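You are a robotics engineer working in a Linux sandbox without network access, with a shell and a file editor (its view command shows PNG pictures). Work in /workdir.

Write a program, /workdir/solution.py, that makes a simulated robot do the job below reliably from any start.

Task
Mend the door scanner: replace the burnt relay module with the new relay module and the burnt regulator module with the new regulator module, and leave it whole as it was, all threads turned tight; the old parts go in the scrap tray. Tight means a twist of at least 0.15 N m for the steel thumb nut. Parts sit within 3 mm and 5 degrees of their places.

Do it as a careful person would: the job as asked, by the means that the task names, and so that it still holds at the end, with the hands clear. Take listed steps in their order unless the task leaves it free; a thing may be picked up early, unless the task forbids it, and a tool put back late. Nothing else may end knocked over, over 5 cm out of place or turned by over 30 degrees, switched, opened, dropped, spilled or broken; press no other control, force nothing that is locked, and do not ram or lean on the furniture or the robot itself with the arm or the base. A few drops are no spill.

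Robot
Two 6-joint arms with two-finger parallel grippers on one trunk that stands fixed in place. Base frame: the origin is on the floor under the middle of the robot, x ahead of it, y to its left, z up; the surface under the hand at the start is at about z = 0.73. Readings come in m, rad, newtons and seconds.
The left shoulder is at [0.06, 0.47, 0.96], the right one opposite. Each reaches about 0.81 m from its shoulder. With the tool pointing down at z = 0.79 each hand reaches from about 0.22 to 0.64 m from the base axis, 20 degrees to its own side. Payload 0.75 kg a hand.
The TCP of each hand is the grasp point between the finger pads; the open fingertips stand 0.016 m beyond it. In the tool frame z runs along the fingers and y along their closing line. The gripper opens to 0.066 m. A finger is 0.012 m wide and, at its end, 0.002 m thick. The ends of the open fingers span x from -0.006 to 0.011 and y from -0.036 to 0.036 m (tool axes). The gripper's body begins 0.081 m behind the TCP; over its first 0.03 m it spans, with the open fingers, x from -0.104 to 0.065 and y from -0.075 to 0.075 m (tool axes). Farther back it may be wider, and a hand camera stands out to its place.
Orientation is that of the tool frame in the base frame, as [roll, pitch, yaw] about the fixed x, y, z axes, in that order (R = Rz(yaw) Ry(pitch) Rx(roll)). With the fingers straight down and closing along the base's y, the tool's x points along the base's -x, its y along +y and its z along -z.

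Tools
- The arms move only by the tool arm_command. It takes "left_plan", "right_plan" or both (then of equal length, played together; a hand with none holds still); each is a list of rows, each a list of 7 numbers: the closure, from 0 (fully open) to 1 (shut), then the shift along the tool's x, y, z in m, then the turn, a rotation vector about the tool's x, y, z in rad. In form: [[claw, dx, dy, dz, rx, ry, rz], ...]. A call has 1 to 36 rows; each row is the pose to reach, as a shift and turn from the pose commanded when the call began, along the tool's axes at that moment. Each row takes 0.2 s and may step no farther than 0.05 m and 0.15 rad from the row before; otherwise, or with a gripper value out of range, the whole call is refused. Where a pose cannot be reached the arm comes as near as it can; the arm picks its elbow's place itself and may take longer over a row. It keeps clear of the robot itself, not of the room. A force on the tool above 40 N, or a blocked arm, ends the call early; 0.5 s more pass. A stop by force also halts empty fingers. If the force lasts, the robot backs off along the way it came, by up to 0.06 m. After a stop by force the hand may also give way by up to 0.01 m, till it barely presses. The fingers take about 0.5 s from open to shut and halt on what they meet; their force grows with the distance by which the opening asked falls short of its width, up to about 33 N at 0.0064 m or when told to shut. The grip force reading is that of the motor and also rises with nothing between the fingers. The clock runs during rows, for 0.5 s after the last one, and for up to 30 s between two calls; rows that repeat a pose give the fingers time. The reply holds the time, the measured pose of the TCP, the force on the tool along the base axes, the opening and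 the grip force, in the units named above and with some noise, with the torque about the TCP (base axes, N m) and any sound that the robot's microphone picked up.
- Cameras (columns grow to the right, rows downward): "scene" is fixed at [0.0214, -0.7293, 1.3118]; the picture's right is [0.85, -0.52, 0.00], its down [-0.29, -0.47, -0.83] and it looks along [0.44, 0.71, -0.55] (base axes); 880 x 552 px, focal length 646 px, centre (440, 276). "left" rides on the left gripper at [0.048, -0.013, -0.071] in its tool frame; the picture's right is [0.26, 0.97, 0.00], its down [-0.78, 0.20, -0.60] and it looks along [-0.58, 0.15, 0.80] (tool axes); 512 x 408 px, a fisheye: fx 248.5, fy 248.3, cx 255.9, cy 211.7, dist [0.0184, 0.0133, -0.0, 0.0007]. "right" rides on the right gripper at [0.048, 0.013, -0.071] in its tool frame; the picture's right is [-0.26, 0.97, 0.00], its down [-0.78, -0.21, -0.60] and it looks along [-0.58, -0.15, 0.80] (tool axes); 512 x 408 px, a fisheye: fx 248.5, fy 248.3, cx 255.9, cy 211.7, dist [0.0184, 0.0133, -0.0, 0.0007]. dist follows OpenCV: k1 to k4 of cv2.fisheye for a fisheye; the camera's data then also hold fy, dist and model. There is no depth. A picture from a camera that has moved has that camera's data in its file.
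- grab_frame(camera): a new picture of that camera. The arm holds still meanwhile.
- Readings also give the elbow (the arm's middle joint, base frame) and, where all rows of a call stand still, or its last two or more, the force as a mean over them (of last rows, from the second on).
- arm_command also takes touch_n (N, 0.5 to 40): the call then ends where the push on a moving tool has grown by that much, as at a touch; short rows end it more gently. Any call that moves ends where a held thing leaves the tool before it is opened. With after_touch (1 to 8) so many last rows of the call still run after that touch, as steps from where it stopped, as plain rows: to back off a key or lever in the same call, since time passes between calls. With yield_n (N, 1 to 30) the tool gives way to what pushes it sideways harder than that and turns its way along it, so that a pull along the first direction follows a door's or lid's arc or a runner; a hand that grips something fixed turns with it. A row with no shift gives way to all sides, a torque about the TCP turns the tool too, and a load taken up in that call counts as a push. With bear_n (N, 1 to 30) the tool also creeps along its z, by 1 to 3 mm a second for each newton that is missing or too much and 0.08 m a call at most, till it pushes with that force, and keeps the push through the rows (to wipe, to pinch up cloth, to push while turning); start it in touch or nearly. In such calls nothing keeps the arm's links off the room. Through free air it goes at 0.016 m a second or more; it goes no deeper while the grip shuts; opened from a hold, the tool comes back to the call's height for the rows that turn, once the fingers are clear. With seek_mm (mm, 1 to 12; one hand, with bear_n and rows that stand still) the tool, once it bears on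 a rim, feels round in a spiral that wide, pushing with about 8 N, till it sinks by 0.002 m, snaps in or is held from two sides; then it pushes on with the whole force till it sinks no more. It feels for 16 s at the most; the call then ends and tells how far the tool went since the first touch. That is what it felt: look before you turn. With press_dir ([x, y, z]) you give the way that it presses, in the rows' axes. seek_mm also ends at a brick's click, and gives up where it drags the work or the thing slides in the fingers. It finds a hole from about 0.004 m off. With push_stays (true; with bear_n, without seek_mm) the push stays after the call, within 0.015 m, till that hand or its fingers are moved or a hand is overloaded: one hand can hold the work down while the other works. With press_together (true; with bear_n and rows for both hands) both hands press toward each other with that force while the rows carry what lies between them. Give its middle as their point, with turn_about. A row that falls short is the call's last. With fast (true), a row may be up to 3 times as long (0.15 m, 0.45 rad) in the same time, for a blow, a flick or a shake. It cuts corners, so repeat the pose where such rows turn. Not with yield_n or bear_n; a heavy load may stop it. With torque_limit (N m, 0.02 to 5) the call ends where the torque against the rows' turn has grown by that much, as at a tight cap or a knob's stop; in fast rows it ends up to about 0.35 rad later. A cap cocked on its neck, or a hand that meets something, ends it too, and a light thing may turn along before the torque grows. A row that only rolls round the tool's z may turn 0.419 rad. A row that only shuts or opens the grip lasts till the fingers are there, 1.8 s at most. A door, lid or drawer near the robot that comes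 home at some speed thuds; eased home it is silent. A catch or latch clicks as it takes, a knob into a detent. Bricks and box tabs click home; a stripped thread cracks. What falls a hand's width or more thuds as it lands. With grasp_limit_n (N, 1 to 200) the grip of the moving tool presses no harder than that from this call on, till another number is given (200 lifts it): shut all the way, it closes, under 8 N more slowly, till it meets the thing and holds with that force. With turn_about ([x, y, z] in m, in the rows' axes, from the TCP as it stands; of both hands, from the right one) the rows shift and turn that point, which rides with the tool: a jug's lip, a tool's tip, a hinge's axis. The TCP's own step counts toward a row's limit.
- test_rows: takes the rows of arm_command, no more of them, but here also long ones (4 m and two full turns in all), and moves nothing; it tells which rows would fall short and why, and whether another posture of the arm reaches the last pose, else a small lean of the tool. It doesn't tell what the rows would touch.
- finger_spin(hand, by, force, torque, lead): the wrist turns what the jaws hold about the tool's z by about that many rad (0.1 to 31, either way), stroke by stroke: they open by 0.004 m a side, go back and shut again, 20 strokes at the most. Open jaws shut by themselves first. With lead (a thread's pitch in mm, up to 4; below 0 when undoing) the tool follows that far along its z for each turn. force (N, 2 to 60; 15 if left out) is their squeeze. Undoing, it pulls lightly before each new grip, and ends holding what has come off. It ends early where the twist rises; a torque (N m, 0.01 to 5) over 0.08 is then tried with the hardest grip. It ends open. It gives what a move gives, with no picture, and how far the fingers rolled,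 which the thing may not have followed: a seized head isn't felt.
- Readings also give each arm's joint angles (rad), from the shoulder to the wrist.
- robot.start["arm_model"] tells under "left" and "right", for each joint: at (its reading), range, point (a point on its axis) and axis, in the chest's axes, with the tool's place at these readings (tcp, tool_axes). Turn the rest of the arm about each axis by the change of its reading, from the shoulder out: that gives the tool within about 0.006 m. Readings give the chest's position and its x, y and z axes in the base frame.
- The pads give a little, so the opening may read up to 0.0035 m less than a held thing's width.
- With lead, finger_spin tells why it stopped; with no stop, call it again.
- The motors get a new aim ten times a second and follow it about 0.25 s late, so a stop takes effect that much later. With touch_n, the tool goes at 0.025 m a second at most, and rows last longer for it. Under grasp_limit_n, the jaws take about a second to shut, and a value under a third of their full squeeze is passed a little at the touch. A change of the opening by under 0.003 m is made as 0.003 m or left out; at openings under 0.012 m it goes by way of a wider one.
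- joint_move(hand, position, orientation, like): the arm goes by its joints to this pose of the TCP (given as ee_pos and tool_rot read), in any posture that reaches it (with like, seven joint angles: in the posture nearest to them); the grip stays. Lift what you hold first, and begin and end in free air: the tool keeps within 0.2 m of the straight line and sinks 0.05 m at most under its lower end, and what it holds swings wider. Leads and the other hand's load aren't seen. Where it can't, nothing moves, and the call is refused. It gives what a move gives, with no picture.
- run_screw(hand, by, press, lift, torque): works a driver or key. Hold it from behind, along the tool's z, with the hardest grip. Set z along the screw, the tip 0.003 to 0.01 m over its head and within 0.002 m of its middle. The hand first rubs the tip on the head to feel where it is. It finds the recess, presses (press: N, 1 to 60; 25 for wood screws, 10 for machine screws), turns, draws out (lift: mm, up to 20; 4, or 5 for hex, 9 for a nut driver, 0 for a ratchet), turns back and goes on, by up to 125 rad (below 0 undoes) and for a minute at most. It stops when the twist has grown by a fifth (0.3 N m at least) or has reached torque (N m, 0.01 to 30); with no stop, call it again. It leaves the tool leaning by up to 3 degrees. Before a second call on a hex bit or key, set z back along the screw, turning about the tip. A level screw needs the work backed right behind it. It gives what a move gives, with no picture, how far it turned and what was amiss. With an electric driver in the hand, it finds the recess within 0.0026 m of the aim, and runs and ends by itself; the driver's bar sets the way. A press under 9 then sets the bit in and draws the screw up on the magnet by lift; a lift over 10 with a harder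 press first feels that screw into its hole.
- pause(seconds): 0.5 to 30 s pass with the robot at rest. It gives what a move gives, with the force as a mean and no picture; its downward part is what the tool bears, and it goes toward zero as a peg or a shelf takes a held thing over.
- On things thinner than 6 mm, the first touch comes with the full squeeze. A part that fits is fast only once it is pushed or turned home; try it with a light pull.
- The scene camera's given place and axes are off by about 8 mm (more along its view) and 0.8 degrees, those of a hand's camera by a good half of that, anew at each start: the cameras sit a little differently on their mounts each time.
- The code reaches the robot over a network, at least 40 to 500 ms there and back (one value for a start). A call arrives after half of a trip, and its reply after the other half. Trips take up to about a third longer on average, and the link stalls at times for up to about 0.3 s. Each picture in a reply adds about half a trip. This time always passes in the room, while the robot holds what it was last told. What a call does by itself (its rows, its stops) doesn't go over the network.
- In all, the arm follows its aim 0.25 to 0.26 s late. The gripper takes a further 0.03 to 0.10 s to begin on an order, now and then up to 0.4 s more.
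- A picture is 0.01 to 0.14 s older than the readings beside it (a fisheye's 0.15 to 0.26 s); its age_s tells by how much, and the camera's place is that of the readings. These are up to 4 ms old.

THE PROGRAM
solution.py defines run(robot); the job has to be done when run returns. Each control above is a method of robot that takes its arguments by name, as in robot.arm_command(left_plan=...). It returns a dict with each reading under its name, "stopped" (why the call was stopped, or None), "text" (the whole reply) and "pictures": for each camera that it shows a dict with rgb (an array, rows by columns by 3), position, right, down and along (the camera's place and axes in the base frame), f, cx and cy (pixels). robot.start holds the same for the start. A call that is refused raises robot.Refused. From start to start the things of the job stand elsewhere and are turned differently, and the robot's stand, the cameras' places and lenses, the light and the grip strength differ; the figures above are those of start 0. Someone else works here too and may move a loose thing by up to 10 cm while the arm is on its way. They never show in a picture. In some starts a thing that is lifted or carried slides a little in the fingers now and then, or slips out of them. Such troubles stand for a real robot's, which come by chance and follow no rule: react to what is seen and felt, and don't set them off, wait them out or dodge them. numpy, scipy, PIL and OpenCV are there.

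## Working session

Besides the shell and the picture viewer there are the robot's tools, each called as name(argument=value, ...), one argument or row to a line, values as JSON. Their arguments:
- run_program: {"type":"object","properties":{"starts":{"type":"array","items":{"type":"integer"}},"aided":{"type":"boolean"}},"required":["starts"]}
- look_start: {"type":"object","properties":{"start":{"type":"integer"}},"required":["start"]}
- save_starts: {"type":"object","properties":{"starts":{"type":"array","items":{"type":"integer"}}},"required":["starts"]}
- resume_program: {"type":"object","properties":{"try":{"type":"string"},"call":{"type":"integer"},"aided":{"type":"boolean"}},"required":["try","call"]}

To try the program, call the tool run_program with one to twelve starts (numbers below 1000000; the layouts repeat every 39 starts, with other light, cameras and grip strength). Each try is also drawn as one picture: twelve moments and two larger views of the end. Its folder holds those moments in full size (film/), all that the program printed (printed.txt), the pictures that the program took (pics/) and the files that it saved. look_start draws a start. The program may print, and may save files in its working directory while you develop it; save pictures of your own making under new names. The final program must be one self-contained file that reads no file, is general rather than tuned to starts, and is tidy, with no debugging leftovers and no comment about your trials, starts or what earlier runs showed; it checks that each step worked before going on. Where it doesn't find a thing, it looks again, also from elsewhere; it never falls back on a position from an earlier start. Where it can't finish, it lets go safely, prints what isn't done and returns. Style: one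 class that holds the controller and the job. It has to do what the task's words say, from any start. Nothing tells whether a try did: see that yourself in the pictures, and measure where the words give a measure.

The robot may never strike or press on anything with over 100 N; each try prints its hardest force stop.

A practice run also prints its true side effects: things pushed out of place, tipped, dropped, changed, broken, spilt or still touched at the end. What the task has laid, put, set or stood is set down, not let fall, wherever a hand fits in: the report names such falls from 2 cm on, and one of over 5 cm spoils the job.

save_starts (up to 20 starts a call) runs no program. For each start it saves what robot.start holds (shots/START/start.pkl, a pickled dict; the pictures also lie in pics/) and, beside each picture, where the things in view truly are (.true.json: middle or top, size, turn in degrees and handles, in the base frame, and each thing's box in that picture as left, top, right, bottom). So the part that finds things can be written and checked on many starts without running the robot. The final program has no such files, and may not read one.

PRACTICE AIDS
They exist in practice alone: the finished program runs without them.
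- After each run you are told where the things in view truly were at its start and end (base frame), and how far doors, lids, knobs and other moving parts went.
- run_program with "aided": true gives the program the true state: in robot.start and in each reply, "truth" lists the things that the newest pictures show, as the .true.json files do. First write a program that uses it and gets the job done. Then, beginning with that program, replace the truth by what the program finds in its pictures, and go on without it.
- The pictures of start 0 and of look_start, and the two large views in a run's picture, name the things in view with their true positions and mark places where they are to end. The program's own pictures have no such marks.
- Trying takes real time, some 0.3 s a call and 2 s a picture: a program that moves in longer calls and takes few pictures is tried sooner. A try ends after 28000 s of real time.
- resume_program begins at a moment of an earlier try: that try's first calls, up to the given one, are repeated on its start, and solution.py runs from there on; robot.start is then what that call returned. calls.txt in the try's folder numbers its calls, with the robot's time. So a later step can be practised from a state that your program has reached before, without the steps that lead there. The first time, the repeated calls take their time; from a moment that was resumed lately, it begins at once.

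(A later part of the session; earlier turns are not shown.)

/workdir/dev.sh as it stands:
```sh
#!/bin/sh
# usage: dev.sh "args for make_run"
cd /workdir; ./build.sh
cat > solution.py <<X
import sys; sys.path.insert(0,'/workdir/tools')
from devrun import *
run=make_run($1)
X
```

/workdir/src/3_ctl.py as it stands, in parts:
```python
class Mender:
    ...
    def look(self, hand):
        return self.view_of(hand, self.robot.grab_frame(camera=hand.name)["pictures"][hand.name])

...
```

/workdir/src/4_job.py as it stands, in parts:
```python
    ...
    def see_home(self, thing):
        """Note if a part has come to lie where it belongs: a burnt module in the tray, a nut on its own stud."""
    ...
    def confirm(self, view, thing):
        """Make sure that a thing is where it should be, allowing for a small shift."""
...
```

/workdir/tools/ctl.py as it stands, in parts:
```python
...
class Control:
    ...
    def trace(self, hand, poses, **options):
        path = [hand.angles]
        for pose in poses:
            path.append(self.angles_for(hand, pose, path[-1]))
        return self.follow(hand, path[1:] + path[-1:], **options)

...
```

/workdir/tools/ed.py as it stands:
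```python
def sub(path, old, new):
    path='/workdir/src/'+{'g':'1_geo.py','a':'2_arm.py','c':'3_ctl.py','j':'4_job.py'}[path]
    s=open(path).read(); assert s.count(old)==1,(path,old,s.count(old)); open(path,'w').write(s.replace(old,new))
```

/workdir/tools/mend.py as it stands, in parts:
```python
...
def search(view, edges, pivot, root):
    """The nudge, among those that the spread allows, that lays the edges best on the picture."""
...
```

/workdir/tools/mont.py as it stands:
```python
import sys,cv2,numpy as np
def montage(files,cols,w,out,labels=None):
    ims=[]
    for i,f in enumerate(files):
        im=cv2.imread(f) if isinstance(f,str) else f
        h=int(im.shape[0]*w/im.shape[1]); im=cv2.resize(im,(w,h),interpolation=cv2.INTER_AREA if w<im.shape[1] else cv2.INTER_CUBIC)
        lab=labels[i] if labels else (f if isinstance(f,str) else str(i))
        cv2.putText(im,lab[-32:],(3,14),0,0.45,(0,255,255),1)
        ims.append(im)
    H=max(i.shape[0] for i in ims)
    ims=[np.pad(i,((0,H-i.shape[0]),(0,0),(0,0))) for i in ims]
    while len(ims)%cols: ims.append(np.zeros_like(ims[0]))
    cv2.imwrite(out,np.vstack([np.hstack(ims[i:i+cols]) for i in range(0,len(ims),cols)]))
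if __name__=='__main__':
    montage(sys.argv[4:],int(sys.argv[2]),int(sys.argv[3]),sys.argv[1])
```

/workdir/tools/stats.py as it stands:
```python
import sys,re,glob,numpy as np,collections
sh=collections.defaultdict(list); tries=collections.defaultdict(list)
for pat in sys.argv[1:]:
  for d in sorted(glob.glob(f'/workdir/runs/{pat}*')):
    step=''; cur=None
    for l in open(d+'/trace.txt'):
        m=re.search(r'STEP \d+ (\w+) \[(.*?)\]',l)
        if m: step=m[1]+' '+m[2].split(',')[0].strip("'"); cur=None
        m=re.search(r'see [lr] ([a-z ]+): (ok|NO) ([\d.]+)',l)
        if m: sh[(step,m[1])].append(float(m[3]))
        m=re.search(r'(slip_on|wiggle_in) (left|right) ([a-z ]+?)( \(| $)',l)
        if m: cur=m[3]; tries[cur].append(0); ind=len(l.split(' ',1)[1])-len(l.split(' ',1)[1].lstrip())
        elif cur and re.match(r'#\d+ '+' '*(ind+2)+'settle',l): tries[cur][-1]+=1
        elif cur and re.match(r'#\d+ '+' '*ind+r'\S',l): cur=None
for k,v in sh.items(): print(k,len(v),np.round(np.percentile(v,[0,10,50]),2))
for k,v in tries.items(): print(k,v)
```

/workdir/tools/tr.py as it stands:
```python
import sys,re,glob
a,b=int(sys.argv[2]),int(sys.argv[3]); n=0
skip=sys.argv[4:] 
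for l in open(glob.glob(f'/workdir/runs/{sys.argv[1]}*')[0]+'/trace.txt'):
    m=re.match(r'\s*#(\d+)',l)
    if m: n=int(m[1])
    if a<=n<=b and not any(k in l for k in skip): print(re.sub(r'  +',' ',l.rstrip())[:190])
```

```bash
cd /workdir && ./py tools/tr.py 044_start57 680 790 trial grip | cut -c1-190 | head -90
```

```text
#681 see r clamp: ok 0.81 d[-0. -0. -0.3][-0. 0. -0.] (572.3,-237.9,0.0|-0.4,t0) err[-0.7 -2.9 0.5] dyaw 0.6 tilt 0
#682 settle r 1 calls miss[-0.1 -0.2 0.1][-0.3 -0.1 -0. ]
#683 settle r 1 calls miss[ 0.1 -0. 0.8][-0.1 -0.1 0. ]
#684 slip_on right clamp (0.0,0.0,-735.0|0.0,t0)
#685 INJECT drop clamp at (570.0,-239.1,76.0|-0.7,t1) row 8 of 15
Trouble: the clamp was DROPPED
#687 free_hands
#687 lose clamp
#695 look_over right [418. -54. 851.] 0.17 0
#698 guesses clamp 4.7s 0.54(453.3,-104.7,6.4|2.7,t6) 0.54(461.9,-103.7,39.9|-158.6,t179) 0.50(453.9,-107.7,-1.8|4.7,t3) 0.41(458.9,-54.1,48.1|78.8,t171)
#698 inspect clamp (453.3,-104.7,6.4|2.7,t6)
#698 look_over right [ 450. -103. 766.] 0.118 -0.435
#700 look_over right [ 450. -103. 766.] 0.118 1.965
#702 guesses clamp 6.6s 0.65(453.3,-97.5,-3.9|3.1,t2) 0.65(452.3,-93.3,5.1|4.8,t7) 0.60(454.3,-97.9,59.6|-73.9,t176) 0.54(432.5,-100.4,48.0|14.3,t139)
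#702 guesses clamp 6.2s 0.65(451.8,-100.6,59.4|-176.2,t178) 0.58(440.2,-101.2,54.5|13.8,t158) 0.51(456.6,-103.5,4.0|3.9,t9) 0.46(428.0,-100.6,2.2|3.7,t46)
#702 inspected clamp True (453.4,-93.6,5.1|4.1,t6) None err[-1. -0.9 5.5] dyaw 1.1 tilt 0
#702 put_aside clamp
#706 plan clamp 36 goals 0.2s right w18 o38 grasp[ 0. 0. 28.] at(451.4,-95.5,32.9|-7.6,t174) goal(572.9,-237.0,0.0|0.0,t0) hand(572.9,-237.0,28.0|0.0,t180)
#706 pick clamp
#709 see r clamp: ok 0.58 d[-0.7 0.1 -0.3][0.2 0.2 0.5] (452.8,-93.5,4.9|4.6,t6) err[-1.5 -0.9 5.3] dyaw 1.6 tilt 0
#711 see r clamp: ok 0.47 d[-0.4 0.1 -0.3][0.1 0.3 0.2] (452.5,-93.4,4.7|4.7,t6) err[-1.8 -0.9 5.1] dyaw 1.7 tilt 0
#712 settle r 1 calls miss[0.2 0. 0.7][0.1 0.2 0. ]
#719 settle r 7 calls miss[-0.2 -0.4 -0.9][ 0.1 0. -0. ]
#720 lose clamp
Trouble: the fingers missed the clamp
#720 free_hands
#728 look_over right [450. -96. 764.] 0.17 0
#731 guesses clamp 4.8s 0.59(459.2,-97.9,44.2|99.4,t178) 0.55(456.6,-65.8,45.1|153.0,t174) 0.55(453.3,-104.7,7.0|4.2,t2) 0.52(453.6,-104.7,6.3|4.3,t2)
#731 inspect clamp (459.2,-97.9,44.2|99.4,t178)
#731 look_over right [458. -99. 766.] 0.116 -1.903
#733 look_over right [458. -99. 766.] 0.116 0.497
#735 guesses clamp 5.9s 0.60(451.6,-96.3,-5.2|4.3,t1) 0.59(451.8,-96.2,-5.0|4.3,t1) 0.55(451.7,-96.8,48.4|45.4,t176) 0.55(435.4,-97.7,-3.2|3.7,t31)
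#735 guesses clamp 6.5s 0.78(453.8,-95.6,0.2|4.4,t1) 0.77(453.9,-95.6,0.3|4.6,t2) 0.57(433.0,-95.0,46.1|-7.1,t137) 0.55(436.5,-98.7,0.3|2.9,t32)
#735 inspected clamp True (453.7,-95.3,0.1|4.2,t1) None err[-0.5 -2.4 0.6] dyaw 0.2 tilt 0
#735 put_aside clamp
#738 plan clamp 36 goals 0.2s right w18 o38 grasp[ 0. 0. 28.] at(453.4,-95.4,28.1|-67.2,t179) goal(572.9,-237.0,0.0|0.0,t0) hand(572.9,-237.0,28.0|0.0,t180)
#738 pick clamp
#741 see r clamp: ok 0.71 d[-0.4 0.2 -0.6][-0.2 0.2 0.1] (453.3,-95.1,-0.2|4.2,t0) err[-0.8 -2.1 0.3] dyaw 0.2 tilt 0
#743 see r clamp: ok 0.65 d[-0.2 -0. -0.2][ 0.1 0.2 -0. ] (453.2,-95.1,-0.3|4.2,t0) err[-0.9 -2.1 0.2] dyaw 0.2 tilt 0
#744 settle r 1 calls miss[ 0.1 -0.1 -0.5][0.1 0.1 0.1]
#751 settle r 7 calls miss[-0.5 -0.5 -0.7][ 0.3 -0.1 0.1]
#752 set_down right clamp (572.9,-237.0,0.0|0.0,t0)
#755 see r clamp: ok 0.82 d[ 0. -0.7 -1. ][ 0.2 -0. -0.1] (572.6,-237.1,25.1|0.1,t0) err[-0.4 -2.2 -0.4] dyaw 0.1 tilt 3
#756 settle r 1 calls miss[ 1.1 -0.5 0.7][ 0. -0.2 0. ]
#757 release right clamp None (571.4,-236.8,0.0|-0.0,t0)
#761 see r clamp: ok 0.7 d[-1.1 -0. -0.1][ 0. 0. -0.] (570.6,-236.8,0.0|0.0,t0) err[-0.4 -2.8 0.5] dyaw 0.0 tilt 0
#765 plan clamp 1 goals 0.1s right w18 o38 grasp[ 0. 0.4 28. ] at(570.6,-236.4,28.0|-90.0,t175) goal(373.6,-1.0,6.0|0.8,t0) hand(373.6,-0.6,34.0|-89.2,t175)
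#765 look_over right [374. -1. 741.] 0.13 0
#768 see r scanner: ok 0.89 d[0.1 0. 0.3][-0. 0. -0.] (373.7,-0.9,0.0|0.8,t0) err[-1.3 -1.9 0.5] dyaw -0.2 tilt 0
#768 pick clamp
#771 see r clamp: ok 0.72 d[-0.2 -0.1 0.1][-0. -0. -0.1] (570.4,-236.9,0.0|-0.1,t0) err[-0.6 -2.9 0.5] dyaw -0.1 tilt 0
#773 see r clamp: ok 0.71 d[-0.1 0. 0.1][-0. -0. -0.] (570.3,-236.8,0.0|-0.1,t0) err[-0.7 -2.8 0.5] dyaw -0.1 tilt 0
#774 settle r 1 calls miss[-0.7 0.2 0.5][0. 0. 0.2]
#775 settle r 1 calls miss[0.2 0.1 0.5][0.1 0.1 0.1]
#776 slip_on right clamp (0.0,0.0,-735.0|0.0,t0)
#779 see r clamp: ok 0.45 d[-0.1 -0.5 0.5][-1. 0.1 0.3] (374.2,-2.3,93.2|1.1,t1) err[-1.8 -2.1 -1.3] dyaw 0.1 tilt 1
#779 see r scanner: ok 0.79 d[-0.3 0.2 0. ][0. 0. 0.1] (373.5,-0.9,0.0|0.9,t0) err[-1.5 -1.9 0.5] dyaw -0.1 tilt 0
#781 see r clamp: ok 0.68 d[-0.1 0. 0.1][ 0. 0.2 -0. ] (373.8,-0.7,77.7|1.1,t0) err[-2.2 -1.6 -0.8] dyaw 0.1 tilt 1
#781 see r scanner: ok 0.77 d[-0.1 0.2 0. ][0. 0. 0.] (373.4,-0.7,0.0|0.9,t0) err[-1.6 -1.7 0.5] dyaw -0.1 tilt 0
#788 settle r 7 calls miss[0.5 0.2 1.3][ 0.2 -0.1 0.1]
#790 see r clamp: ok 0.65 d[-0. -0. 0.][ 0.1 0. -0. ] (372.8,-1.4,66.0|0.9,t1) err[-2.1 -1.2 -0.5] dyaw 0.9 tilt 1
#790 see r scanner: ok 0.81 d[-0.2 -0.3 0. ][-0. 0. -0.] (373.3,-0.9,0.0|0.9,t0) err[-1.7 -1.9 0.5] dyaw -0.1 tilt 0
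```

```bash
cd /workdir && ./py tools/rp.py 044_start57 3 "510:burnt relay" "521:burnt relay" "523:burnt relay" 700 702 "709:clamp"; ./py tools/stats.py 037 038 044 | grep -i "burnt\|^[a-z]"
```

```text
('scrap burnt relay', 'scrap tray') 25 [0.58 0.59 0.67]
('scrap burnt relay', 'scanner') 69 [0.61 0.66 0.71]
('scrap burnt relay', 'burnt relay') 51 [0.01 0.35 0.45]
('scrap burnt regulator', 'scrap tray') 23 [0.43 0.58 0.66]
('scrap burnt regulator', 'scanner') 66 [0.67 0.71 0.77]
('scrap burnt regulator', 'burnt regulator') 45 [0.46 0.53 0.63]
('scrap burnt relay', 'right') 7 [0.56 0.57 0.58]
('scrap burnt relay', 'left') 6 [0.51 0.52 0.54]
('scrap burnt relay', 'cover') 4 [0.85 0.86 0.89]
new relay [1, 1, 1, 1, 1, 1, 1, 1, 1, 1, 1, 1, 0, 1, 1, 1, 4, 4, 2, 1, 1, 5, 0, 1, 1, 1]
new regulator [1, 1, 1, 1, 1, 1, 1, 1, 1, 1, 1, 1, 1, 1, 1, 0, 4, 1, 1, 0, 1, 1, 1, 1]
clamp [1, 1, 1, 1, 1, 1, 1, 1, 1, 1, 1, 1, 0, 1, 0, 1, 1, 1, 1, 0, 5, 1, 1, 0, 1, 0, 1]
coil board [1, 2, 1, 1, 1, 2, 1, 1, 1, 1, 1, 1, 1, 1, 0, 1, 0, 3, 1, 1, 0, 1, 1, 1, 1]
cover [1, 0, 1, 1, 1, 1, 1, 1, 1, 1, 1, 1, 0, 1, 1, 1, 0, 1, 0, 0, 5, 1, 1, 0, 1]
left nut [2, 1, 1, 1, 1, 1, 3, 2, 2, 1, 1, 0, 1, 0, 1, 0, 1, 1, 10, 1, 1, 1]
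right nut [1, 1, 0, 2, 1, 3, 1, 1, 1, 1, 1, 1, 1, 1, 0, 1, 1, 1, 1, 1, 0, 1]
```

View /workdir/view/m1.png

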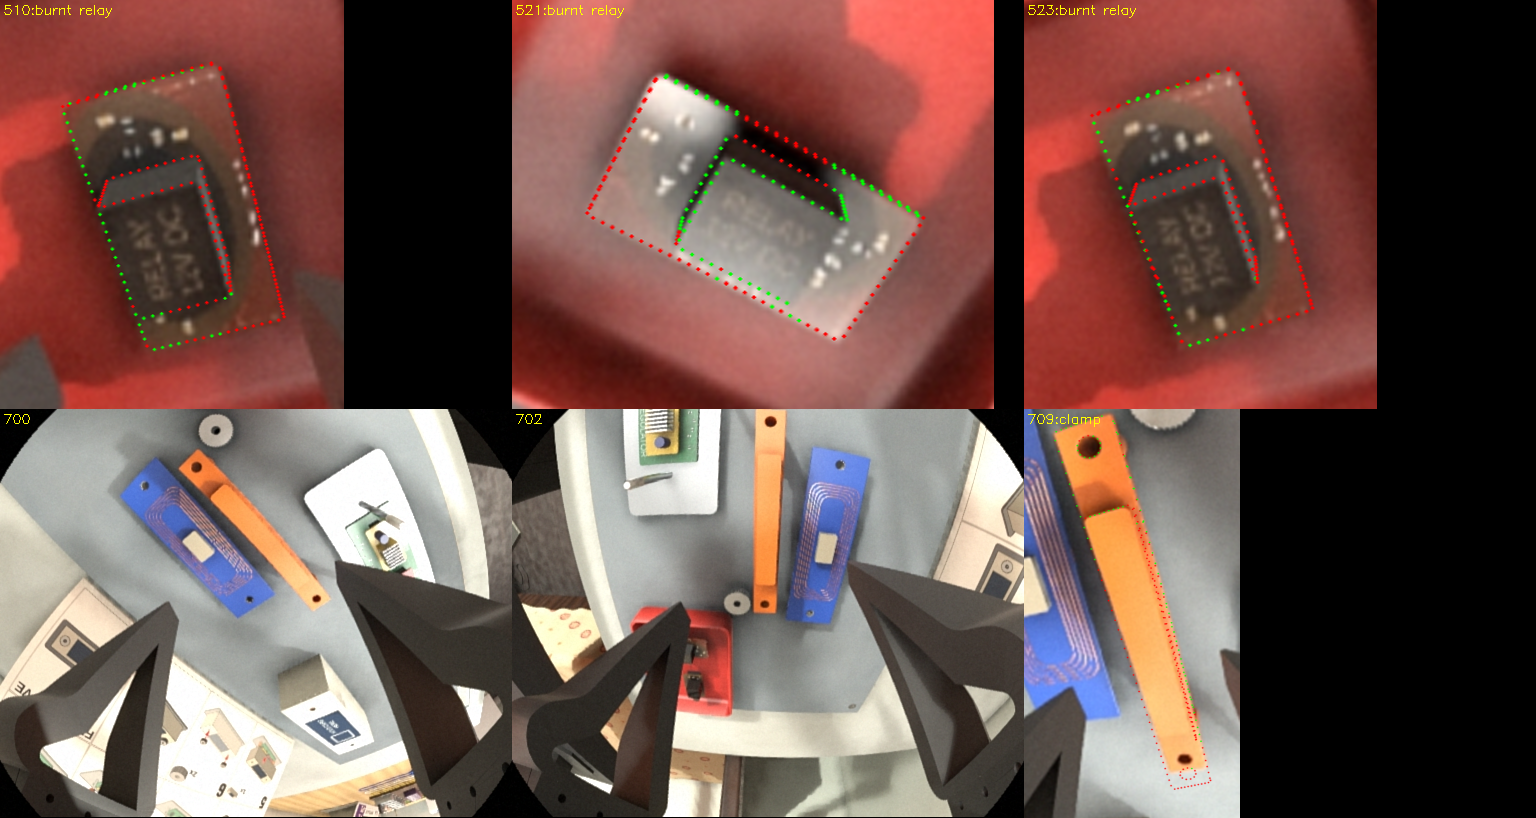

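```bash
cd /workdir && ./py - <<'EOF'
import re,glob,numpy as np,collections
ok=collections.defaultdict(list); bad=collections.defaultdict(list)
for d in sorted(glob.glob('runs/03[78]*')+glob.glob('runs/044*')):
    for l in open(d+'/trace.txt'):
        m=re.search(r'see [lr] ([a-z ]+): (ok|NO) ([\d.]+) d\[(.*?)\].*err\[(.*?)\]',l)
        if m:
            e=np.linalg.norm([float(x) for x in m[5].split()])
            (ok if e<10 else bad)[m[1]].append(float(m[3]))
for k in ok: print(k,len(ok[k]),np.round(np.percentile(ok[k],[0,1,5,50]),2),'| absent',sorted(bad[k])[::-1][:14])
EOF
```

```text
scanner 2000 [0.26 0.56 0.64 0.84] | absent [0.87, 0.87, 0.79, 0.06]
new relay 196 [0.47 0.54 0.75 0.93] | absent [0.25, 0.0]
left nut 192 [0.4  0.4  0.55 0.87] | absent [0.56, 0.5, 0.28, 0.05, 0.05, 0.04, 0.03, 0.02, 0.01]
right nut 146 [0.64 0.74 0.78 0.87] | absent [0.97, 0.92]
cover 444 [0.01 0.02 0.04 0.85] | absent [0.99, 0.99, 0.98, 0.54, 0.48]
coil board 212 [0.52 0.62 0.67 0.85] | absent [0.06, 0.0]
clamp 216 [0.45 0.46 0.63 0.81] | absent []
new regulator 130 [0.56 0.59 0.63 0.84] | absent []
scrap tray 61 [0.43 0.51 0.58 0.7 ] | absent [0.8, 0.76, 0.74, 0.73, 0.7, 0.7, 0.69, 0.66, 0.66, 0.66, 0.64]
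burnt relay 44 [0.29 0.29 0.33 0.46] | absent [0.65, 0.59, 0.4, 0.36, 0.35, 0.01, 0.01]
burnt regulator 38 [0.46 0.47 0.53 0.61] | absent [0.77, 0.7, 0.69, 0.65, 0.63, 0.59, 0.5]
```

```bash
cd /workdir && cat > /tmp/e.py <<'EOF'
from ed import sub
sub('j','''            self.confirm(self.look(hand), thing)
            self.see_home(thing)
''','''            self.see_home(thing)
            if thing.parent is None:
                self.confirm(self.look(hand), thing)
''')
EOF
./py /tmp/e.py; ./dev.sh ""
```

```text
(no output)
```

run_program(
  starts=[59,60,61,62,63,64,65,66,67,68,69,70],
  aided=true,
)

```text
start 59: the program ran to its end; ended at 1516 s after 998 calls; force stops 0; side effects: none; picture: runs/046_start59/film.png
truly, at the start (base frame, m): scanner cover middle [0.418, -0.115, 0.774], turned -90.0 degrees; new relay module middle [0.384, 0.044, 0.753], turned -52.0 degrees; new regulator module middle [0.34, 0.186, 0.753], turned 37.0 degrees; steel thumb nut middle [0.418, -0.049, 0.808], turned -90.0 degrees; steel thumb nut middle [0.418, -0.181, 0.808], turned -90.0 degrees; door scrap top [0.329, -0.415, 0.745], turned -90.0 degrees; scrap tray middle [0.329, -0.415, 0.755], turned -90.0 degrees; scanner back plate middle [0.418, -0.115, 0.776], turned -90.0 degrees; grey project board middle [0.406, -0.115, 0.735], turned -90.0 degrees; leaflet middle [0.684, -0.121, 0.863], turned -91.0 degrees
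truly, at the end (base frame, m): scanner cover middle [0.419, -0.112, 0.774], turned -90.0 degrees; steel thumb nut middle [0.42, -0.045, 0.808], turned -122.0 degrees; steel thumb nut middle [0.421, -0.177, 0.808], turned -30.0 degrees; burnt relay module middle [0.329, -0.382, 0.757], turned -90.0 degrees; burnt regulator module middle [0.331, -0.445, 0.757], turned -90.0 degrees; door scrap top [0.329, -0.415, 0.745], turned -90.0 degrees; scrap tray middle [0.329, -0.415, 0.755], turned -90.0 degrees; scanner back plate middle [0.42, -0.111, 0.776], turned -90.0 degrees; grey project board middle [0.406, -0.115, 0.735], turned -90.0 degrees; leaflet middle [0.684, -0.121, 0.863], turned -91.0 degrees; blue plug middle [0.424, 0.642, 0.736], turned 90.0 degrees
SUMMARY
#683 Trouble: the cover has slipped out of the fingers
#998 The scanner is mended.
END calls 998 time 1515.6 cpu 200.549542693

start 60: the program ran to its end; ended at 1520 s after 1960 calls; force stops 0; side effects: door plate was pushed out of place; picture: runs/046_start60/film.png
truly, at the start (base frame, m): scanner cover middle [0.418, -0.015, 0.774], turned -90.0 degrees; new relay module middle [0.35, 0.069, 0.753], turned -92.0 degrees; new regulator module middle [0.343, 0.327, 0.753], turned 137.0 degrees; steel thumb nut middle [0.418, 0.051, 0.808], turned -90.0 degrees; steel thumb nut middle [0.418, -0.081, 0.808], turned -90.0 degrees; door scrap top [0.329, -0.315, 0.745], turned -90.0 degrees; scanner back plate middle [0.418, -0.015, 0.776], turned -90.0 degrees; grey project board middle [0.406, -0.015, 0.735], turned -90.0 degrees; scrap tray middle [0.329, -0.315, 0.755], turned -90.0 degrees
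truly, at the end (base frame, m): module clamp middle [0.367, -0.007, 0.766], turned -90.0 degrees; coil board middle [0.311, -0.005, 0.749], turned -77.0 degrees; scanner cover middle [0.495, -0.111, 0.768], turned -89.0 degrees; new relay module middle [0.367, 0.021, 0.763], turned -90.0 degrees; new regulator module middle [0.367, -0.036, 0.763], turned -89.0 degrees; steel thumb nut middle [0.376, 0.17, 0.748], turned 138.0 degrees; steel thumb nut middle [0.378, -0.175, 0.748], turned 101.0 degrees; burnt relay module middle [0.326, -0.282, 0.757], turned -90.0 degrees; burnt regulator module middle [0.326, -0.347, 0.757], turned -90.0 degrees; door scrap top [0.328, -0.315, 0.745], turned -90.0 degrees; scrap tray middle [0.328, -0.315, 0.755], turned -90.0 degrees; scanner back plate middle [0.367, -0.007, 0.776], turned -90.0 degrees; grey project board middle [0.406, -0.015, 0.735], turned -90.0 degrees
SUMMARY
#649 Trouble: the coil board has slipped out of the fingers
#984 Trouble: no hand gets at the coil board
#1144 Trouble: no hand gets at the coil board
#1310 Trouble: no hand gets at the coil board
#1469 Trouble: no hand gets at the coil board
#1629 Trouble: no hand gets at the coil board
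#1799 Trouble: no hand gets at the coil board
#1958 Trouble: no hand gets at the coil board
#1960 Not done: put the coil board back; put the cover back; screw the left nut tight; screw the right nut tight; put the scanner back in its place
END calls 1960 time 1520.4 cpu 394.592729833

start 61: the program ran to its end; ended at 1695 s after 913 calls; force stops 0; side effects: none; picture: runs/046_start61/film.png
truly, at the start (base frame, m): scanner cover middle [0.468, 0.035, 0.774], turned -90.0 degrees; new relay module middle [0.49, 0.224, 0.753], turned 87.0 degrees; new regulator module middle [0.431, 0.297, 0.753], turned -151.0 degrees; steel thumb nut middle [0.469, 0.101, 0.808], turned -90.0 degrees; steel thumb nut middle [0.469, -0.031, 0.808], turned -90.0 degrees; door scrap top [0.379, -0.265, 0.745], turned -90.0 degrees; scrap tray middle [0.379, -0.265, 0.755], turned -90.0 degrees; scanner back plate middle [0.468, 0.035, 0.776], turned -90.0 degrees; grey project board middle [0.456, 0.035, 0.735], turned -90.0 degrees
truly, at the end (base frame, m): scanner cover middle [0.468, 0.034, 0.774], turned -90.0 degrees; steel thumb nut middle [0.467, 0.099, 0.808], turned -104.0 degrees; steel thumb nut middle [0.467, -0.033, 0.808], turned -49.0 degrees; burnt relay module middle [0.379, -0.231, 0.757], turned -91.0 degrees; burnt regulator module middle [0.38, -0.295, 0.757], turned -90.0 degrees; door scrap top [0.379, -0.265, 0.745], turned -90.0 degrees; scrap tray middle [0.379, -0.265, 0.755], turned -90.0 degrees; scanner back plate middle [0.467, 0.033, 0.776], turned -90.0 degrees; grey project board middle [0.456, 0.035, 0.735], turned -90.0 degrees
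SUMMARY
#913 The scanner is mended.
END calls 913 time 1694.8 cpu 146.26409280800002

start 62: the program ran to its end; ended at 1415 s after 912 calls; force stops 0; side effects: none; picture: runs/046_start62/film.png
truly, at the start (base frame, m): scanner cover middle [0.468, -0.065, 0.774], turned -90.0 degrees; new relay module middle [0.554, 0.024, 0.753], turned -155.0 degrees; new regulator module middle [0.439, 0.139, 0.753], turned -171.0 degrees; steel thumb nut middle [0.469, 0.001, 0.808], turned -90.0 degrees; steel thumb nut middle [0.469, -0.131, 0.808], turned -90.0 degrees; door scrap top [0.379, -0.365, 0.745], turned -90.0 degrees; scanner back plate middle [0.468, -0.065, 0.776], turned -90.0 degrees; grey project board middle [0.456, -0.065, 0.735], turned -90.0 degrees; scrap tray middle [0.379, -0.365, 0.755], turned -90.0 degrees; leaflet middle [0.737, -0.065, 0.863], turned -90.0 degrees
truly, at the end (base frame, m): scanner cover middle [0.467, -0.064, 0.774], turned -91.0 degrees; steel thumb nut middle [0.469, 0.003, 0.808], turned -111.0 degrees; steel thumb nut middle [0.466, -0.129, 0.808], turned -26.0 degrees; burnt relay module middle [0.38, -0.329, 0.757], turned -90.0 degrees; burnt regulator module middle [0.38, -0.396, 0.757], turned -89.0 degrees; door scrap top [0.379, -0.365, 0.745], turned -90.0 degrees; scrap tray middle [0.379, -0.365, 0.755], turned -90.0 degrees; scanner back plate middle [0.467, -0.063, 0.776], turned -91.0 degrees; grey project board middle [0.456, -0.065, 0.735], turned -90.0 degrees
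SUMMARY
#912 The scanner is mended.
END calls 912 time 1414.8 cpu 144.386078764

start 63: the program ran to its end; ended at 1483 s after 892 calls; force stops 0; side effects: none; picture: runs/046_start63/film.png
truly, at the start (base frame, m): scanner cover middle [0.419, -0.015, 0.774], turned -90.0 degrees; new relay module middle [0.445, 0.158, 0.753], turned 125.0 degrees; new regulator module middle [0.268, 0.28, 0.753], turned 52.0 degrees; steel thumb nut middle [0.418, 0.051, 0.808], turned -90.0 degrees; steel thumb nut middle [0.419, -0.081, 0.808], turned -90.0 degrees; door scrap top [0.329, -0.315, 0.745], turned -90.0 degrees; scanner back plate middle [0.419, -0.015, 0.776], turned -90.0 degrees; grey project board middle [0.406, -0.015, 0.735], turned -90.0 degrees; scrap tray middle [0.329, -0.315, 0.755], turned -90.0 degrees; leaflet middle [0.681, -0.039, 0.863], turned -89.0 degrees
truly, at the end (base frame, m): scanner cover middle [0.418, -0.016, 0.774], turned -90.0 degrees; steel thumb nut middle [0.417, 0.05, 0.808], turned 27.0 degrees; steel thumb nut middle [0.418, -0.082, 0.808], turned -31.0 degrees; burnt relay module middle [0.328, -0.28, 0.757], turned -91.0 degrees; burnt regulator module middle [0.329, -0.346, 0.757], turned -90.0 degrees; door scrap top [0.329, -0.315, 0.745], turned -90.0 degrees; scrap tray middle [0.329, -0.315, 0.755], turned -90.0 degrees; scanner back plate middle [0.417, -0.016, 0.776], turned -90.0 degrees; grey project board middle [0.406, -0.015, 0.735], turned -90.0 degrees; leaflet middle [0.681, -0.039, 0.863], turned -89.0 degrees
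SUMMARY
#639 Trouble: the left nut has slipped out of the fingers
#892 The scanner is mended.
END calls 892 time 1483.4 cpu 205.187193404

start 64: the program ran to its end; ended at 1557 s after 958 calls; force stops 0; side effects: none; picture: runs/046_start64/film.png
truly, at the start (base frame, m): scanner cover middle [0.418, -0.015, 0.774], turned -90.0 degrees; new relay module middle [0.291, 0.178, 0.753], turned 41.0 degrees; new regulator module middle [0.393, 0.276, 0.753], turned 32.0 degrees; steel thumb nut middle [0.418, 0.051, 0.808], turned -90.0 degrees; steel thumb nut middle [0.418, -0.081, 0.808], turned -90.0 degrees; door scrap top [0.329, -0.315, 0.745], turned -90.0 degrees; scanner back plate middle [0.418, -0.015, 0.776], turned -90.0 degrees; grey project board middle [0.406, -0.015, 0.735], turned -90.0 degrees; scrap tray middle [0.329, -0.315, 0.755], turned -90.0 degrees; leaflet middle [0.676, -0.015, 0.863], turned -90.0 degrees
truly, at the end (base frame, m): scanner cover middle [0.416, -0.015, 0.774], turned -91.0 degrees; steel thumb nut middle [0.416, 0.051, 0.808], turned 125.0 degrees; steel thumb nut middle [0.415, -0.081, 0.808], turned -45.0 degrees; burnt relay module middle [0.331, -0.281, 0.757], turned -90.0 degrees; burnt regulator module middle [0.33, -0.348, 0.757], turned -90.0 degrees; door scrap top [0.329, -0.315, 0.745], turned -90.0 degrees; scrap tray middle [0.329, -0.315, 0.755], turned -90.0 degrees; scanner back plate middle [0.415, -0.015, 0.776], turned -91.0 degrees; grey project board middle [0.406, -0.015, 0.735], turned -90.0 degrees
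SUMMARY
#154 Trouble: the left nut has slipped out of the fingers
#175 Trouble: the left hand was stopped: stopped in row 10 (left hand): the held thing left the tool; the commanded pose is now the measured one
#684 Trouble: the left nut has slipped out of the fingers
#958 The scanner is mended.
END calls 958 time 1556.8 cpu 261.82137932899997

start 65: the program ran to its end; ended at 1557 s after 852 calls; force stops 0; side effects: none; picture: runs/046_start65/film.png
truly, at the start (base frame, m): scanner cover middle [0.468, 0.085, 0.774], turned -90.0 degrees; new relay module middle [0.299, 0.269, 0.753], turned 101.0 degrees; new regulator module middle [0.383, 0.383, 0.753], turned 73.0 degrees; steel thumb nut middle [0.468, 0.151, 0.808], turned -90.0 degrees; steel thumb nut middle [0.468, 0.019, 0.808], turned -90.0 degrees; door scrap top [0.379, -0.215, 0.745], turned -90.0 degrees; scanner back plate middle [0.468, 0.085, 0.776], turned -90.0 degrees; grey project board middle [0.456, 0.085, 0.735], turned -90.0 degrees; scrap tray middle [0.379, -0.215, 0.755], turned -90.0 degrees; leaflet middle [0.733, 0.07, 0.863], turned -90.0 degrees
truly, at the end (base frame, m): scanner cover middle [0.469, 0.086, 0.774], turned -90.0 degrees; steel thumb nut middle [0.468, 0.153, 0.808], turned -121.0 degrees; steel thumb nut middle [0.469, 0.021, 0.808], turned -42.0 degrees; burnt relay module middle [0.38, -0.18, 0.757], turned -90.0 degrees; burnt regulator module middle [0.38, -0.247, 0.757], turned -91.0 degrees; door scrap top [0.378, -0.215, 0.745], turned -90.0 degrees; scrap tray middle [0.378, -0.215, 0.755], turned -90.0 degrees; scanner back plate middle [0.468, 0.087, 0.776], turned -90.0 degrees; grey project board middle [0.456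, 0.085, 0.735], turned -90.0 degrees
SUMMARY
#852 The scanner is mended.
END calls 852 time 1556.5 cpu 193.842950905

start 66: the program ran to its end; ended at 1406 s after 890 calls; force stops 0; side effects: none; picture: runs/046_start66/film.png
truly, at the start (base frame, m): scanner cover middle [0.468, 0.035, 0.774], turned -90.0 degrees; new relay module middle [0.446, 0.225, 0.753], turned 28.0 degrees; new regulator module middle [0.368, 0.356, 0.753], turned 117.0 degrees; steel thumb nut middle [0.468, 0.101, 0.808], turned -90.0 degrees; steel thumb nut middle [0.468, -0.031, 0.808], turned -90.0 degrees; door scrap top [0.379, -0.265, 0.745], turned -90.0 degrees; scrap tray middle [0.379, -0.265, 0.755], turned -90.0 degrees; scanner back plate middle [0.468, 0.035, 0.776], turned -90.0 degrees; grey project board middle [0.456, 0.035, 0.735], turned -90.0 degrees; leaflet middle [0.73, 0.037, 0.863], turned -91.0 degrees
truly, at the end (base frame, m): scanner cover middle [0.468, 0.037, 0.774], turned -91.0 degrees; steel thumb nut middle [0.47, 0.103, 0.808], turned -111.0 degrees; steel thumb nut middle [0.468, -0.029, 0.808], turned -40.0 degrees; burnt relay module middle [0.384, -0.231, 0.757], turned -91.0 degrees; burnt regulator module middle [0.381, -0.293, 0.757], turned -91.0 degrees; door scrap top [0.381, -0.264, 0.745], turned -91.0 degrees; scrap tray middle [0.381, -0.264, 0.755], turned -91.0 degrees; scanner back plate middle [0.469, 0.037, 0.776], turned -91.0 degrees; grey project board middle [0.456, 0.035, 0.735], turned -90.0 degrees
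SUMMARY
#335 Trouble: the scrap tray isn't where it was
#890 The scanner is mended.
END calls 890 time 1405.8 cpu 178.289110091

start 67: the program ran to its end; ended at 1265 s after 830 calls; force stops 0; side effects: none; picture: runs/046_start67/film.png
truly, at the start (base frame, m): scanner cover middle [0.419, -0.065, 0.774], turned -90.0 degrees; new relay module middle [0.342, 0.042, 0.753], turned 171.0 degrees; new regulator module middle [0.36, 0.156, 0.753], turned 105.0 degrees; steel thumb nut middle [0.418, 0.001, 0.808], turned -90.0 degrees; steel thumb nut middle [0.419, -0.131, 0.808], turned -90.0 degrees; door scrap top [0.329, -0.365, 0.745], turned -90.0 degrees; scanner back plate middle [0.419, -0.065, 0.776], turned -90.0 degrees; grey project board middle [0.406, -0.065, 0.735], turned -90.0 degrees; scrap tray middle [0.329, -0.365, 0.755], turned -90.0 degrees; leaflet middle [0.685, -0.081, 0.863], turned -91.0 degrees
truly, at the end (base frame, m): scanner cover middle [0.421, -0.063, 0.774], turned -90.0 degrees; steel thumb nut middle [0.42, 0.004, 0.808], turned -149.0 degrees; steel thumb nut middle [0.42, -0.128, 0.808], turned -18.0 degrees; burnt relay module middle [0.331, -0.33, 0.757], turned -90.0 degrees; burnt regulator module middle [0.33, -0.397, 0.757], turned -90.0 degrees; door scrap top [0.329, -0.365, 0.745], turned -90.0 degrees; scrap tray middle [0.329, -0.365, 0.755], turned -90.0 degrees; scanner back plate middle [0.42, -0.062, 0.776], turned -90.0 degrees; grey project board middle [0.406, -0.065, 0.735], turned -90.0 degrees; leaflet middle [0.685, -0.081, 0.863], turned -91.0 degrees; blue plug middle [0.424, 0.692, 0.736], turned 90.0 degrees
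SUMMARY
#830 The scanner is mended.
END calls 830 time 1265.3 cpu 147.843413777

start 68: the program ran to its end; ended at 1516 s after 958 calls; force stops 0; side effects: none; picture: runs/046_start68/film.png
truly, at the start (base frame, m): scanner cover middle [0.468, 0.035, 0.774], turned -90.0 degrees; new relay module middle [0.494, 0.217, 0.753], turned 42.0 degrees; new regulator module middle [0.302, 0.348, 0.753], turned -114.0 degrees; steel thumb nut middle [0.468, 0.101, 0.808], turned -90.0 degrees; steel thumb nut middle [0.469, -0.031, 0.808], turned -90.0 degrees; door scrap top [0.379, -0.265, 0.745], turned -90.0 degrees; scrap tray middle [0.379, -0.265, 0.755], turned -90.0 degrees; scanner back plate middle [0.468, 0.035, 0.776], turned -90.0 degrees; grey project board middle [0.456, 0.035, 0.735], turned -90.0 degrees; leaflet middle [0.734, -0.013, 0.863], turned -89.0 degrees
truly, at the end (base frame, m): scanner cover middle [0.47, 0.035, 0.774], turned -90.0 degrees; steel thumb nut middle [0.469, 0.1, 0.808], turned -109.0 degrees; steel thumb nut middle [0.47, -0.032, 0.808], turned -61.0 degrees; burnt relay module middle [0.38, -0.233, 0.757], turned -91.0 degrees; burnt regulator module middle [0.38, -0.295, 0.757], turned -90.0 degrees; door scrap top [0.379, -0.265, 0.745], turned -90.0 degrees; scrap tray middle [0.379, -0.265, 0.755], turned -90.0 degrees; scanner back plate middle [0.47, 0.034, 0.776], turned -90.0 degrees; grey project board middle [0.456, 0.035, 0.735], turned -90.0 degrees
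SUMMARY
#274 Trouble: the cover has slipped out of the fingers
#298 Trouble: the cover isn't where it was
#397 Trouble: the scrap tray isn't where it was
#958 The scanner is mended.
END calls 958 time 1516.2 cpu 239.43611602299998

start 69: the program ran to its end; ended at 1447 s after 876 calls; force stops 0; side effects: none; picture: runs/046_start69/film.png
truly, at the start (base frame, m): scanner cover middle [0.468, -0.065, 0.774], turned -90.0 degrees; new relay module middle [0.337, 0.125, 0.753], turned 65.0 degrees; new regulator module middle [0.432, 0.145, 0.753], turned -109.0 degrees; steel thumb nut middle [0.468, 0.001, 0.808], turned -90.0 degrees; steel thumb nut middle [0.468, -0.131, 0.808], turned -90.0 degrees; door scrap top [0.379, -0.365, 0.745], turned -90.0 degrees; scrap tray middle [0.379, -0.365, 0.755], turned -90.0 degrees; scanner back plate middle [0.468, -0.065, 0.776], turned -90.0 degrees; grey project board middle [0.456, -0.065, 0.735], turned -90.0 degrees; leaflet middle [0.731, -0.073, 0.863], turned -90.0 degrees
truly, at the end (base frame, m): scanner cover middle [0.467, -0.063, 0.774], turned -89.0 degrees; steel thumb nut middle [0.466, 0.003, 0.808], turned -93.0 degrees; burnt relay module middle [0.38, -0.332, 0.757], turned -90.0 degrees; burnt regulator module middle [0.38, -0.397, 0.757], turned -90.0 degrees; door scrap top [0.379, -0.365, 0.745], turned -90.0 degrees; scrap tray middle [0.379, -0.365, 0.755], turned -90.0 degrees; scanner back plate middle [0.467, -0.063, 0.776], turned -89.0 degrees; grey project board middle [0.456, -0.065, 0.735], turned -90.0 degrees
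SUMMARY
#876 The scanner is mended.
END calls 876 time 1446.7 cpu 146.397936408

start 70: the program ran to its end; ended at 1438 s after 924 calls; force stops 0; side effects: none; picture: runs/046_start70/film.png
truly, at the start (base frame, m): scanner cover middle [0.418, -0.115, 0.774], turned -90.0 degrees; new relay module middle [0.267, 0.012, 0.753], turned 111.0 degrees; new regulator module middle [0.408, 0.11, 0.753], turned -52.0 degrees; steel thumb nut middle [0.418, -0.049, 0.808], turned -90.0 degrees; steel thumb nut middle [0.418, -0.181, 0.808], turned -90.0 degrees; door scrap top [0.329, -0.415, 0.745], turned -90.0 degrees; scrap tray middle [0.329, -0.415, 0.755], turned -90.0 degrees; scanner back plate middle [0.418, -0.115, 0.776], turned -90.0 degrees; grey project board middle [0.406, -0.115, 0.735], turned -90.0 degrees; leaflet middle [0.676, -0.115, 0.863], turned -90.0 degrees
truly, at the end (base frame, m): scanner cover middle [0.419, -0.113, 0.774], turned -90.0 degrees; steel thumb nut middle [0.419, -0.048, 0.808], turned -122.0 degrees; steel thumb nut middle [0.418, -0.18, 0.808], turned -30.0 degrees; burnt relay module middle [0.327, -0.379, 0.757], turned -91.0 degrees; burnt regulator module middle [0.328, -0.446, 0.757], turned -90.0 degrees; door scrap top [0.329, -0.415, 0.745], turned -90.0 degrees; scrap tray middle [0.329, -0.415, 0.755], turned -90.0 degrees; scanner back plate middle [0.418, -0.114, 0.776], turned -90.0 degrees; grey project board middle [0.406, -0.115, 0.735], turned -90.0 degrees; leaflet middle [0.676, -0.115, 0.863], turned -90.0 degrees; blue plug middle [0.424, 0.642, 0.736], turned 90.0 degrees
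SUMMARY
#924 The scanner is mended.
END calls 924 time 1437.9 cpu 150.18977525300002
```

```bash
cd /workdir; ./py tools/tr.py 046_start60 630 1000 trial grip TEST| cut -c1-210 | head -120
```

```text
#630 plan coil board 1 goals 0.0s left w14 o34 grasp[ 0. 0. 11.] at(485.7,104.1,11.0|-89.9,t180) goal(367.5,-4.2,39.0|-0.5,t0) hand(367.5,-4.2,50.0|-90.9,t180)
#630 look_over left [367. -4. 741.] 0.13 0
#633 see l scanner: ok 0.84 d[-0.4 0.1 -0.1][ 0. -0.1 0. ] (366.9,-4.2,0.0|-0.5,t0) err[-0.1 2.8 0.5] dyaw -0.5 tilt 0
#633 pick coil board
#635 see l coil board: ok 0.88 d[0.1 0.2 0.4][-0. 0. 0.] (485.9,104.3,0.0|0.1,t0) err[0.9 2.3 0. ] dyaw -0.9 tilt 0
#637 see l coil board: ok 0.97 d[-0.2 -0.1 -0.1][-0. 0. -0.] (485.7,104.2,0.0|0.1,t0) err[0.7 2.2 0. ] dyaw -0.9 tilt 0
#641 settle l 4 calls miss[-0.5 0.1 -0.9][-0.4 -0.4 0.2]
#646 settle l 5 calls miss[-0.5 0.1 -0.4][-0.1 0. -0.1]
#647 slip_on left coil board (0.0,0.0,-702.0|0.0,t0)
 #649 STOPPED stopped in row 9 (left hand): the held thing left the tool; the commanded pose is now the measured one
Trouble: the coil board has slipped out of the fingers
#649 free_hands
#649 lose coil board
#657 look_over right [363. -3. 840.] 0.17 0
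#660 guesses coil board 4.2s 0.61(311.8,-1.6,15.3|-54.7,t174) 0.42(313.2,-2.4,-1.1|12.3,t4) 0.21(337.3,3.1,37.8|-7.8,t0) 0.15(488.2,-139.4,71.8|-2.5,t175)
#660 inspect coil board (311.8,-1.6,15.3|-54.7,t174)
#660 look_over right [313. -2. 751.] 0.094 -0.244
#662 look_over right [313. -2. 751.] 0.094 2.156
#664 guesses coil board 7.6s 0.64(311.7,-1.9,14.1|-103.8,t176) 0.44(312.5,-2.8,-2.0|12.3,t4) 0.36(312.1,-1.5,13.8|22.7,t140) 0.33(313.6,-3.9,14.3|13.9,t23)
#664 guesses coil board 7.7s 0.72(311.0,-2.1,14.3|-100.7,t175) 0.44(312.1,3.7,36.3|-156.9,t156) 0.43(311.0,9.1,7.6|14.4,t17) 0.41(309.7,0.9,-0.1|11.9,t10)
#664 inspected coil board True (311.3,-2.0,14.3|-103.4,t175) None err[ 0.7 2.6 -0.7] dyaw -116.4 tilt 176
#664 put_aside coil board
#813 plan coil board 42 goals 8.3s None
#815 plan right nut 136 goals 0.3s right w23 o43 grasp[0. 0. 4.] at(266.8,-87.4,4.0|-76.0,t180) goal(376.4,-173.1,0.0|0.0,t0) hand(376.4,-173.1,4.0|0.0,t180)
#815 pick right nut
#817 see r right nut: ok 0.84 d[-0.2 0.2 -0. ][ 0. 0. -0.] (266.6,-87.3,0.0|62.4,t0) err[-0.4 2.7 0. ] dyaw 169.4 tilt 0
#819 see r right nut: ok 0.85 d[ 0.2 -0.3 0. ][-0. -0. 0.] (266.8,-87.5,0.0|62.4,t0) err[-0.2 2.5 0. ] dyaw 169.4 tilt 0
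#820 settle r 1 calls miss[-0.6 -0.7 0.5][-0.1 0.2 0. ]
#825 settle r 5 calls miss[ 0.4 0.5 -0. ][-0.1 -0.1 0. ]
#826 set_down right right nut (376.4,-173.1,0.0|0.0,t0)
#829 see r right nut: ok 0.82 d[ 0.1 -0. -0.2][0. 1.1 0. ] (376.8,-172.6,12.5|0.3,t1) err[-1. 2.4 0.5] dyaw 169.3 tilt 0
#831 settle r 2 calls miss[-0.9 -0.1 0.4][-0.2 -0.6 0.2]
#832 release right right nut None (376.8,-173.1,0.0|-0.4,t0)
#836 see r right nut: ok 0.84 d[ 0.2 -0.1 0. ][-0. 0. 0.] (377.0,-173.2,0.0|-0.4,t0) err[-1. 1.8 0. ] dyaw 168.6 tilt 0
#836 put_aside coil board
#984 plan coil board 44 goals 7.7s None
#984 lose coil board
Trouble: no hand gets at the coil board
#984 free_hands
#988 look_over right [312. -2. 750.] 0.17 0
#991 guesses coil board 4.1s 0.66(311.9,-2.1,14.3|-103.7,t176) 0.66(311.9,-2.0,14.3|-99.0,t176) 0.48(312.7,-2.8,-1.9|12.3,t4) 0.17(320.3,-0.6,18.9|1.8,t90)
#991 inspect coil board (311.9,-2.1,14.3|-103.7,t176)
#991 look_over right [312. -2. 750.] 0.092 -0.25
#993 look_over right [312. -2. 750.] 0.092 2.15
#995 guesses coil board 7.2s 0.64(311.6,-2.0,13.9|-99.5,t176) 0.64(311.6,-2.0,13.9|-102.2,t176) 0.43(313.2,-3.2,-4.4|12.3,t7) 0.39(311.9,-0.3,14.0|16.0,t44)
#995 guesses coil board 7.2s 0.73(311.0,-2.2,14.0|-97.4,t175) 0.73(311.0,-2.2,14.1|-97.7,t175) 0.48(312.0,-3.1,-1.9|12.4,t5) 0.43(312.1,4.6,36.6|-161.2,t154)
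#995 inspected coil board True (311.3,-2.1,14.1|-101.2,t176) None err[ 0.7 2.5 -0.9] dyaw -114.2 tilt 176
#995 put_aside coil board
```

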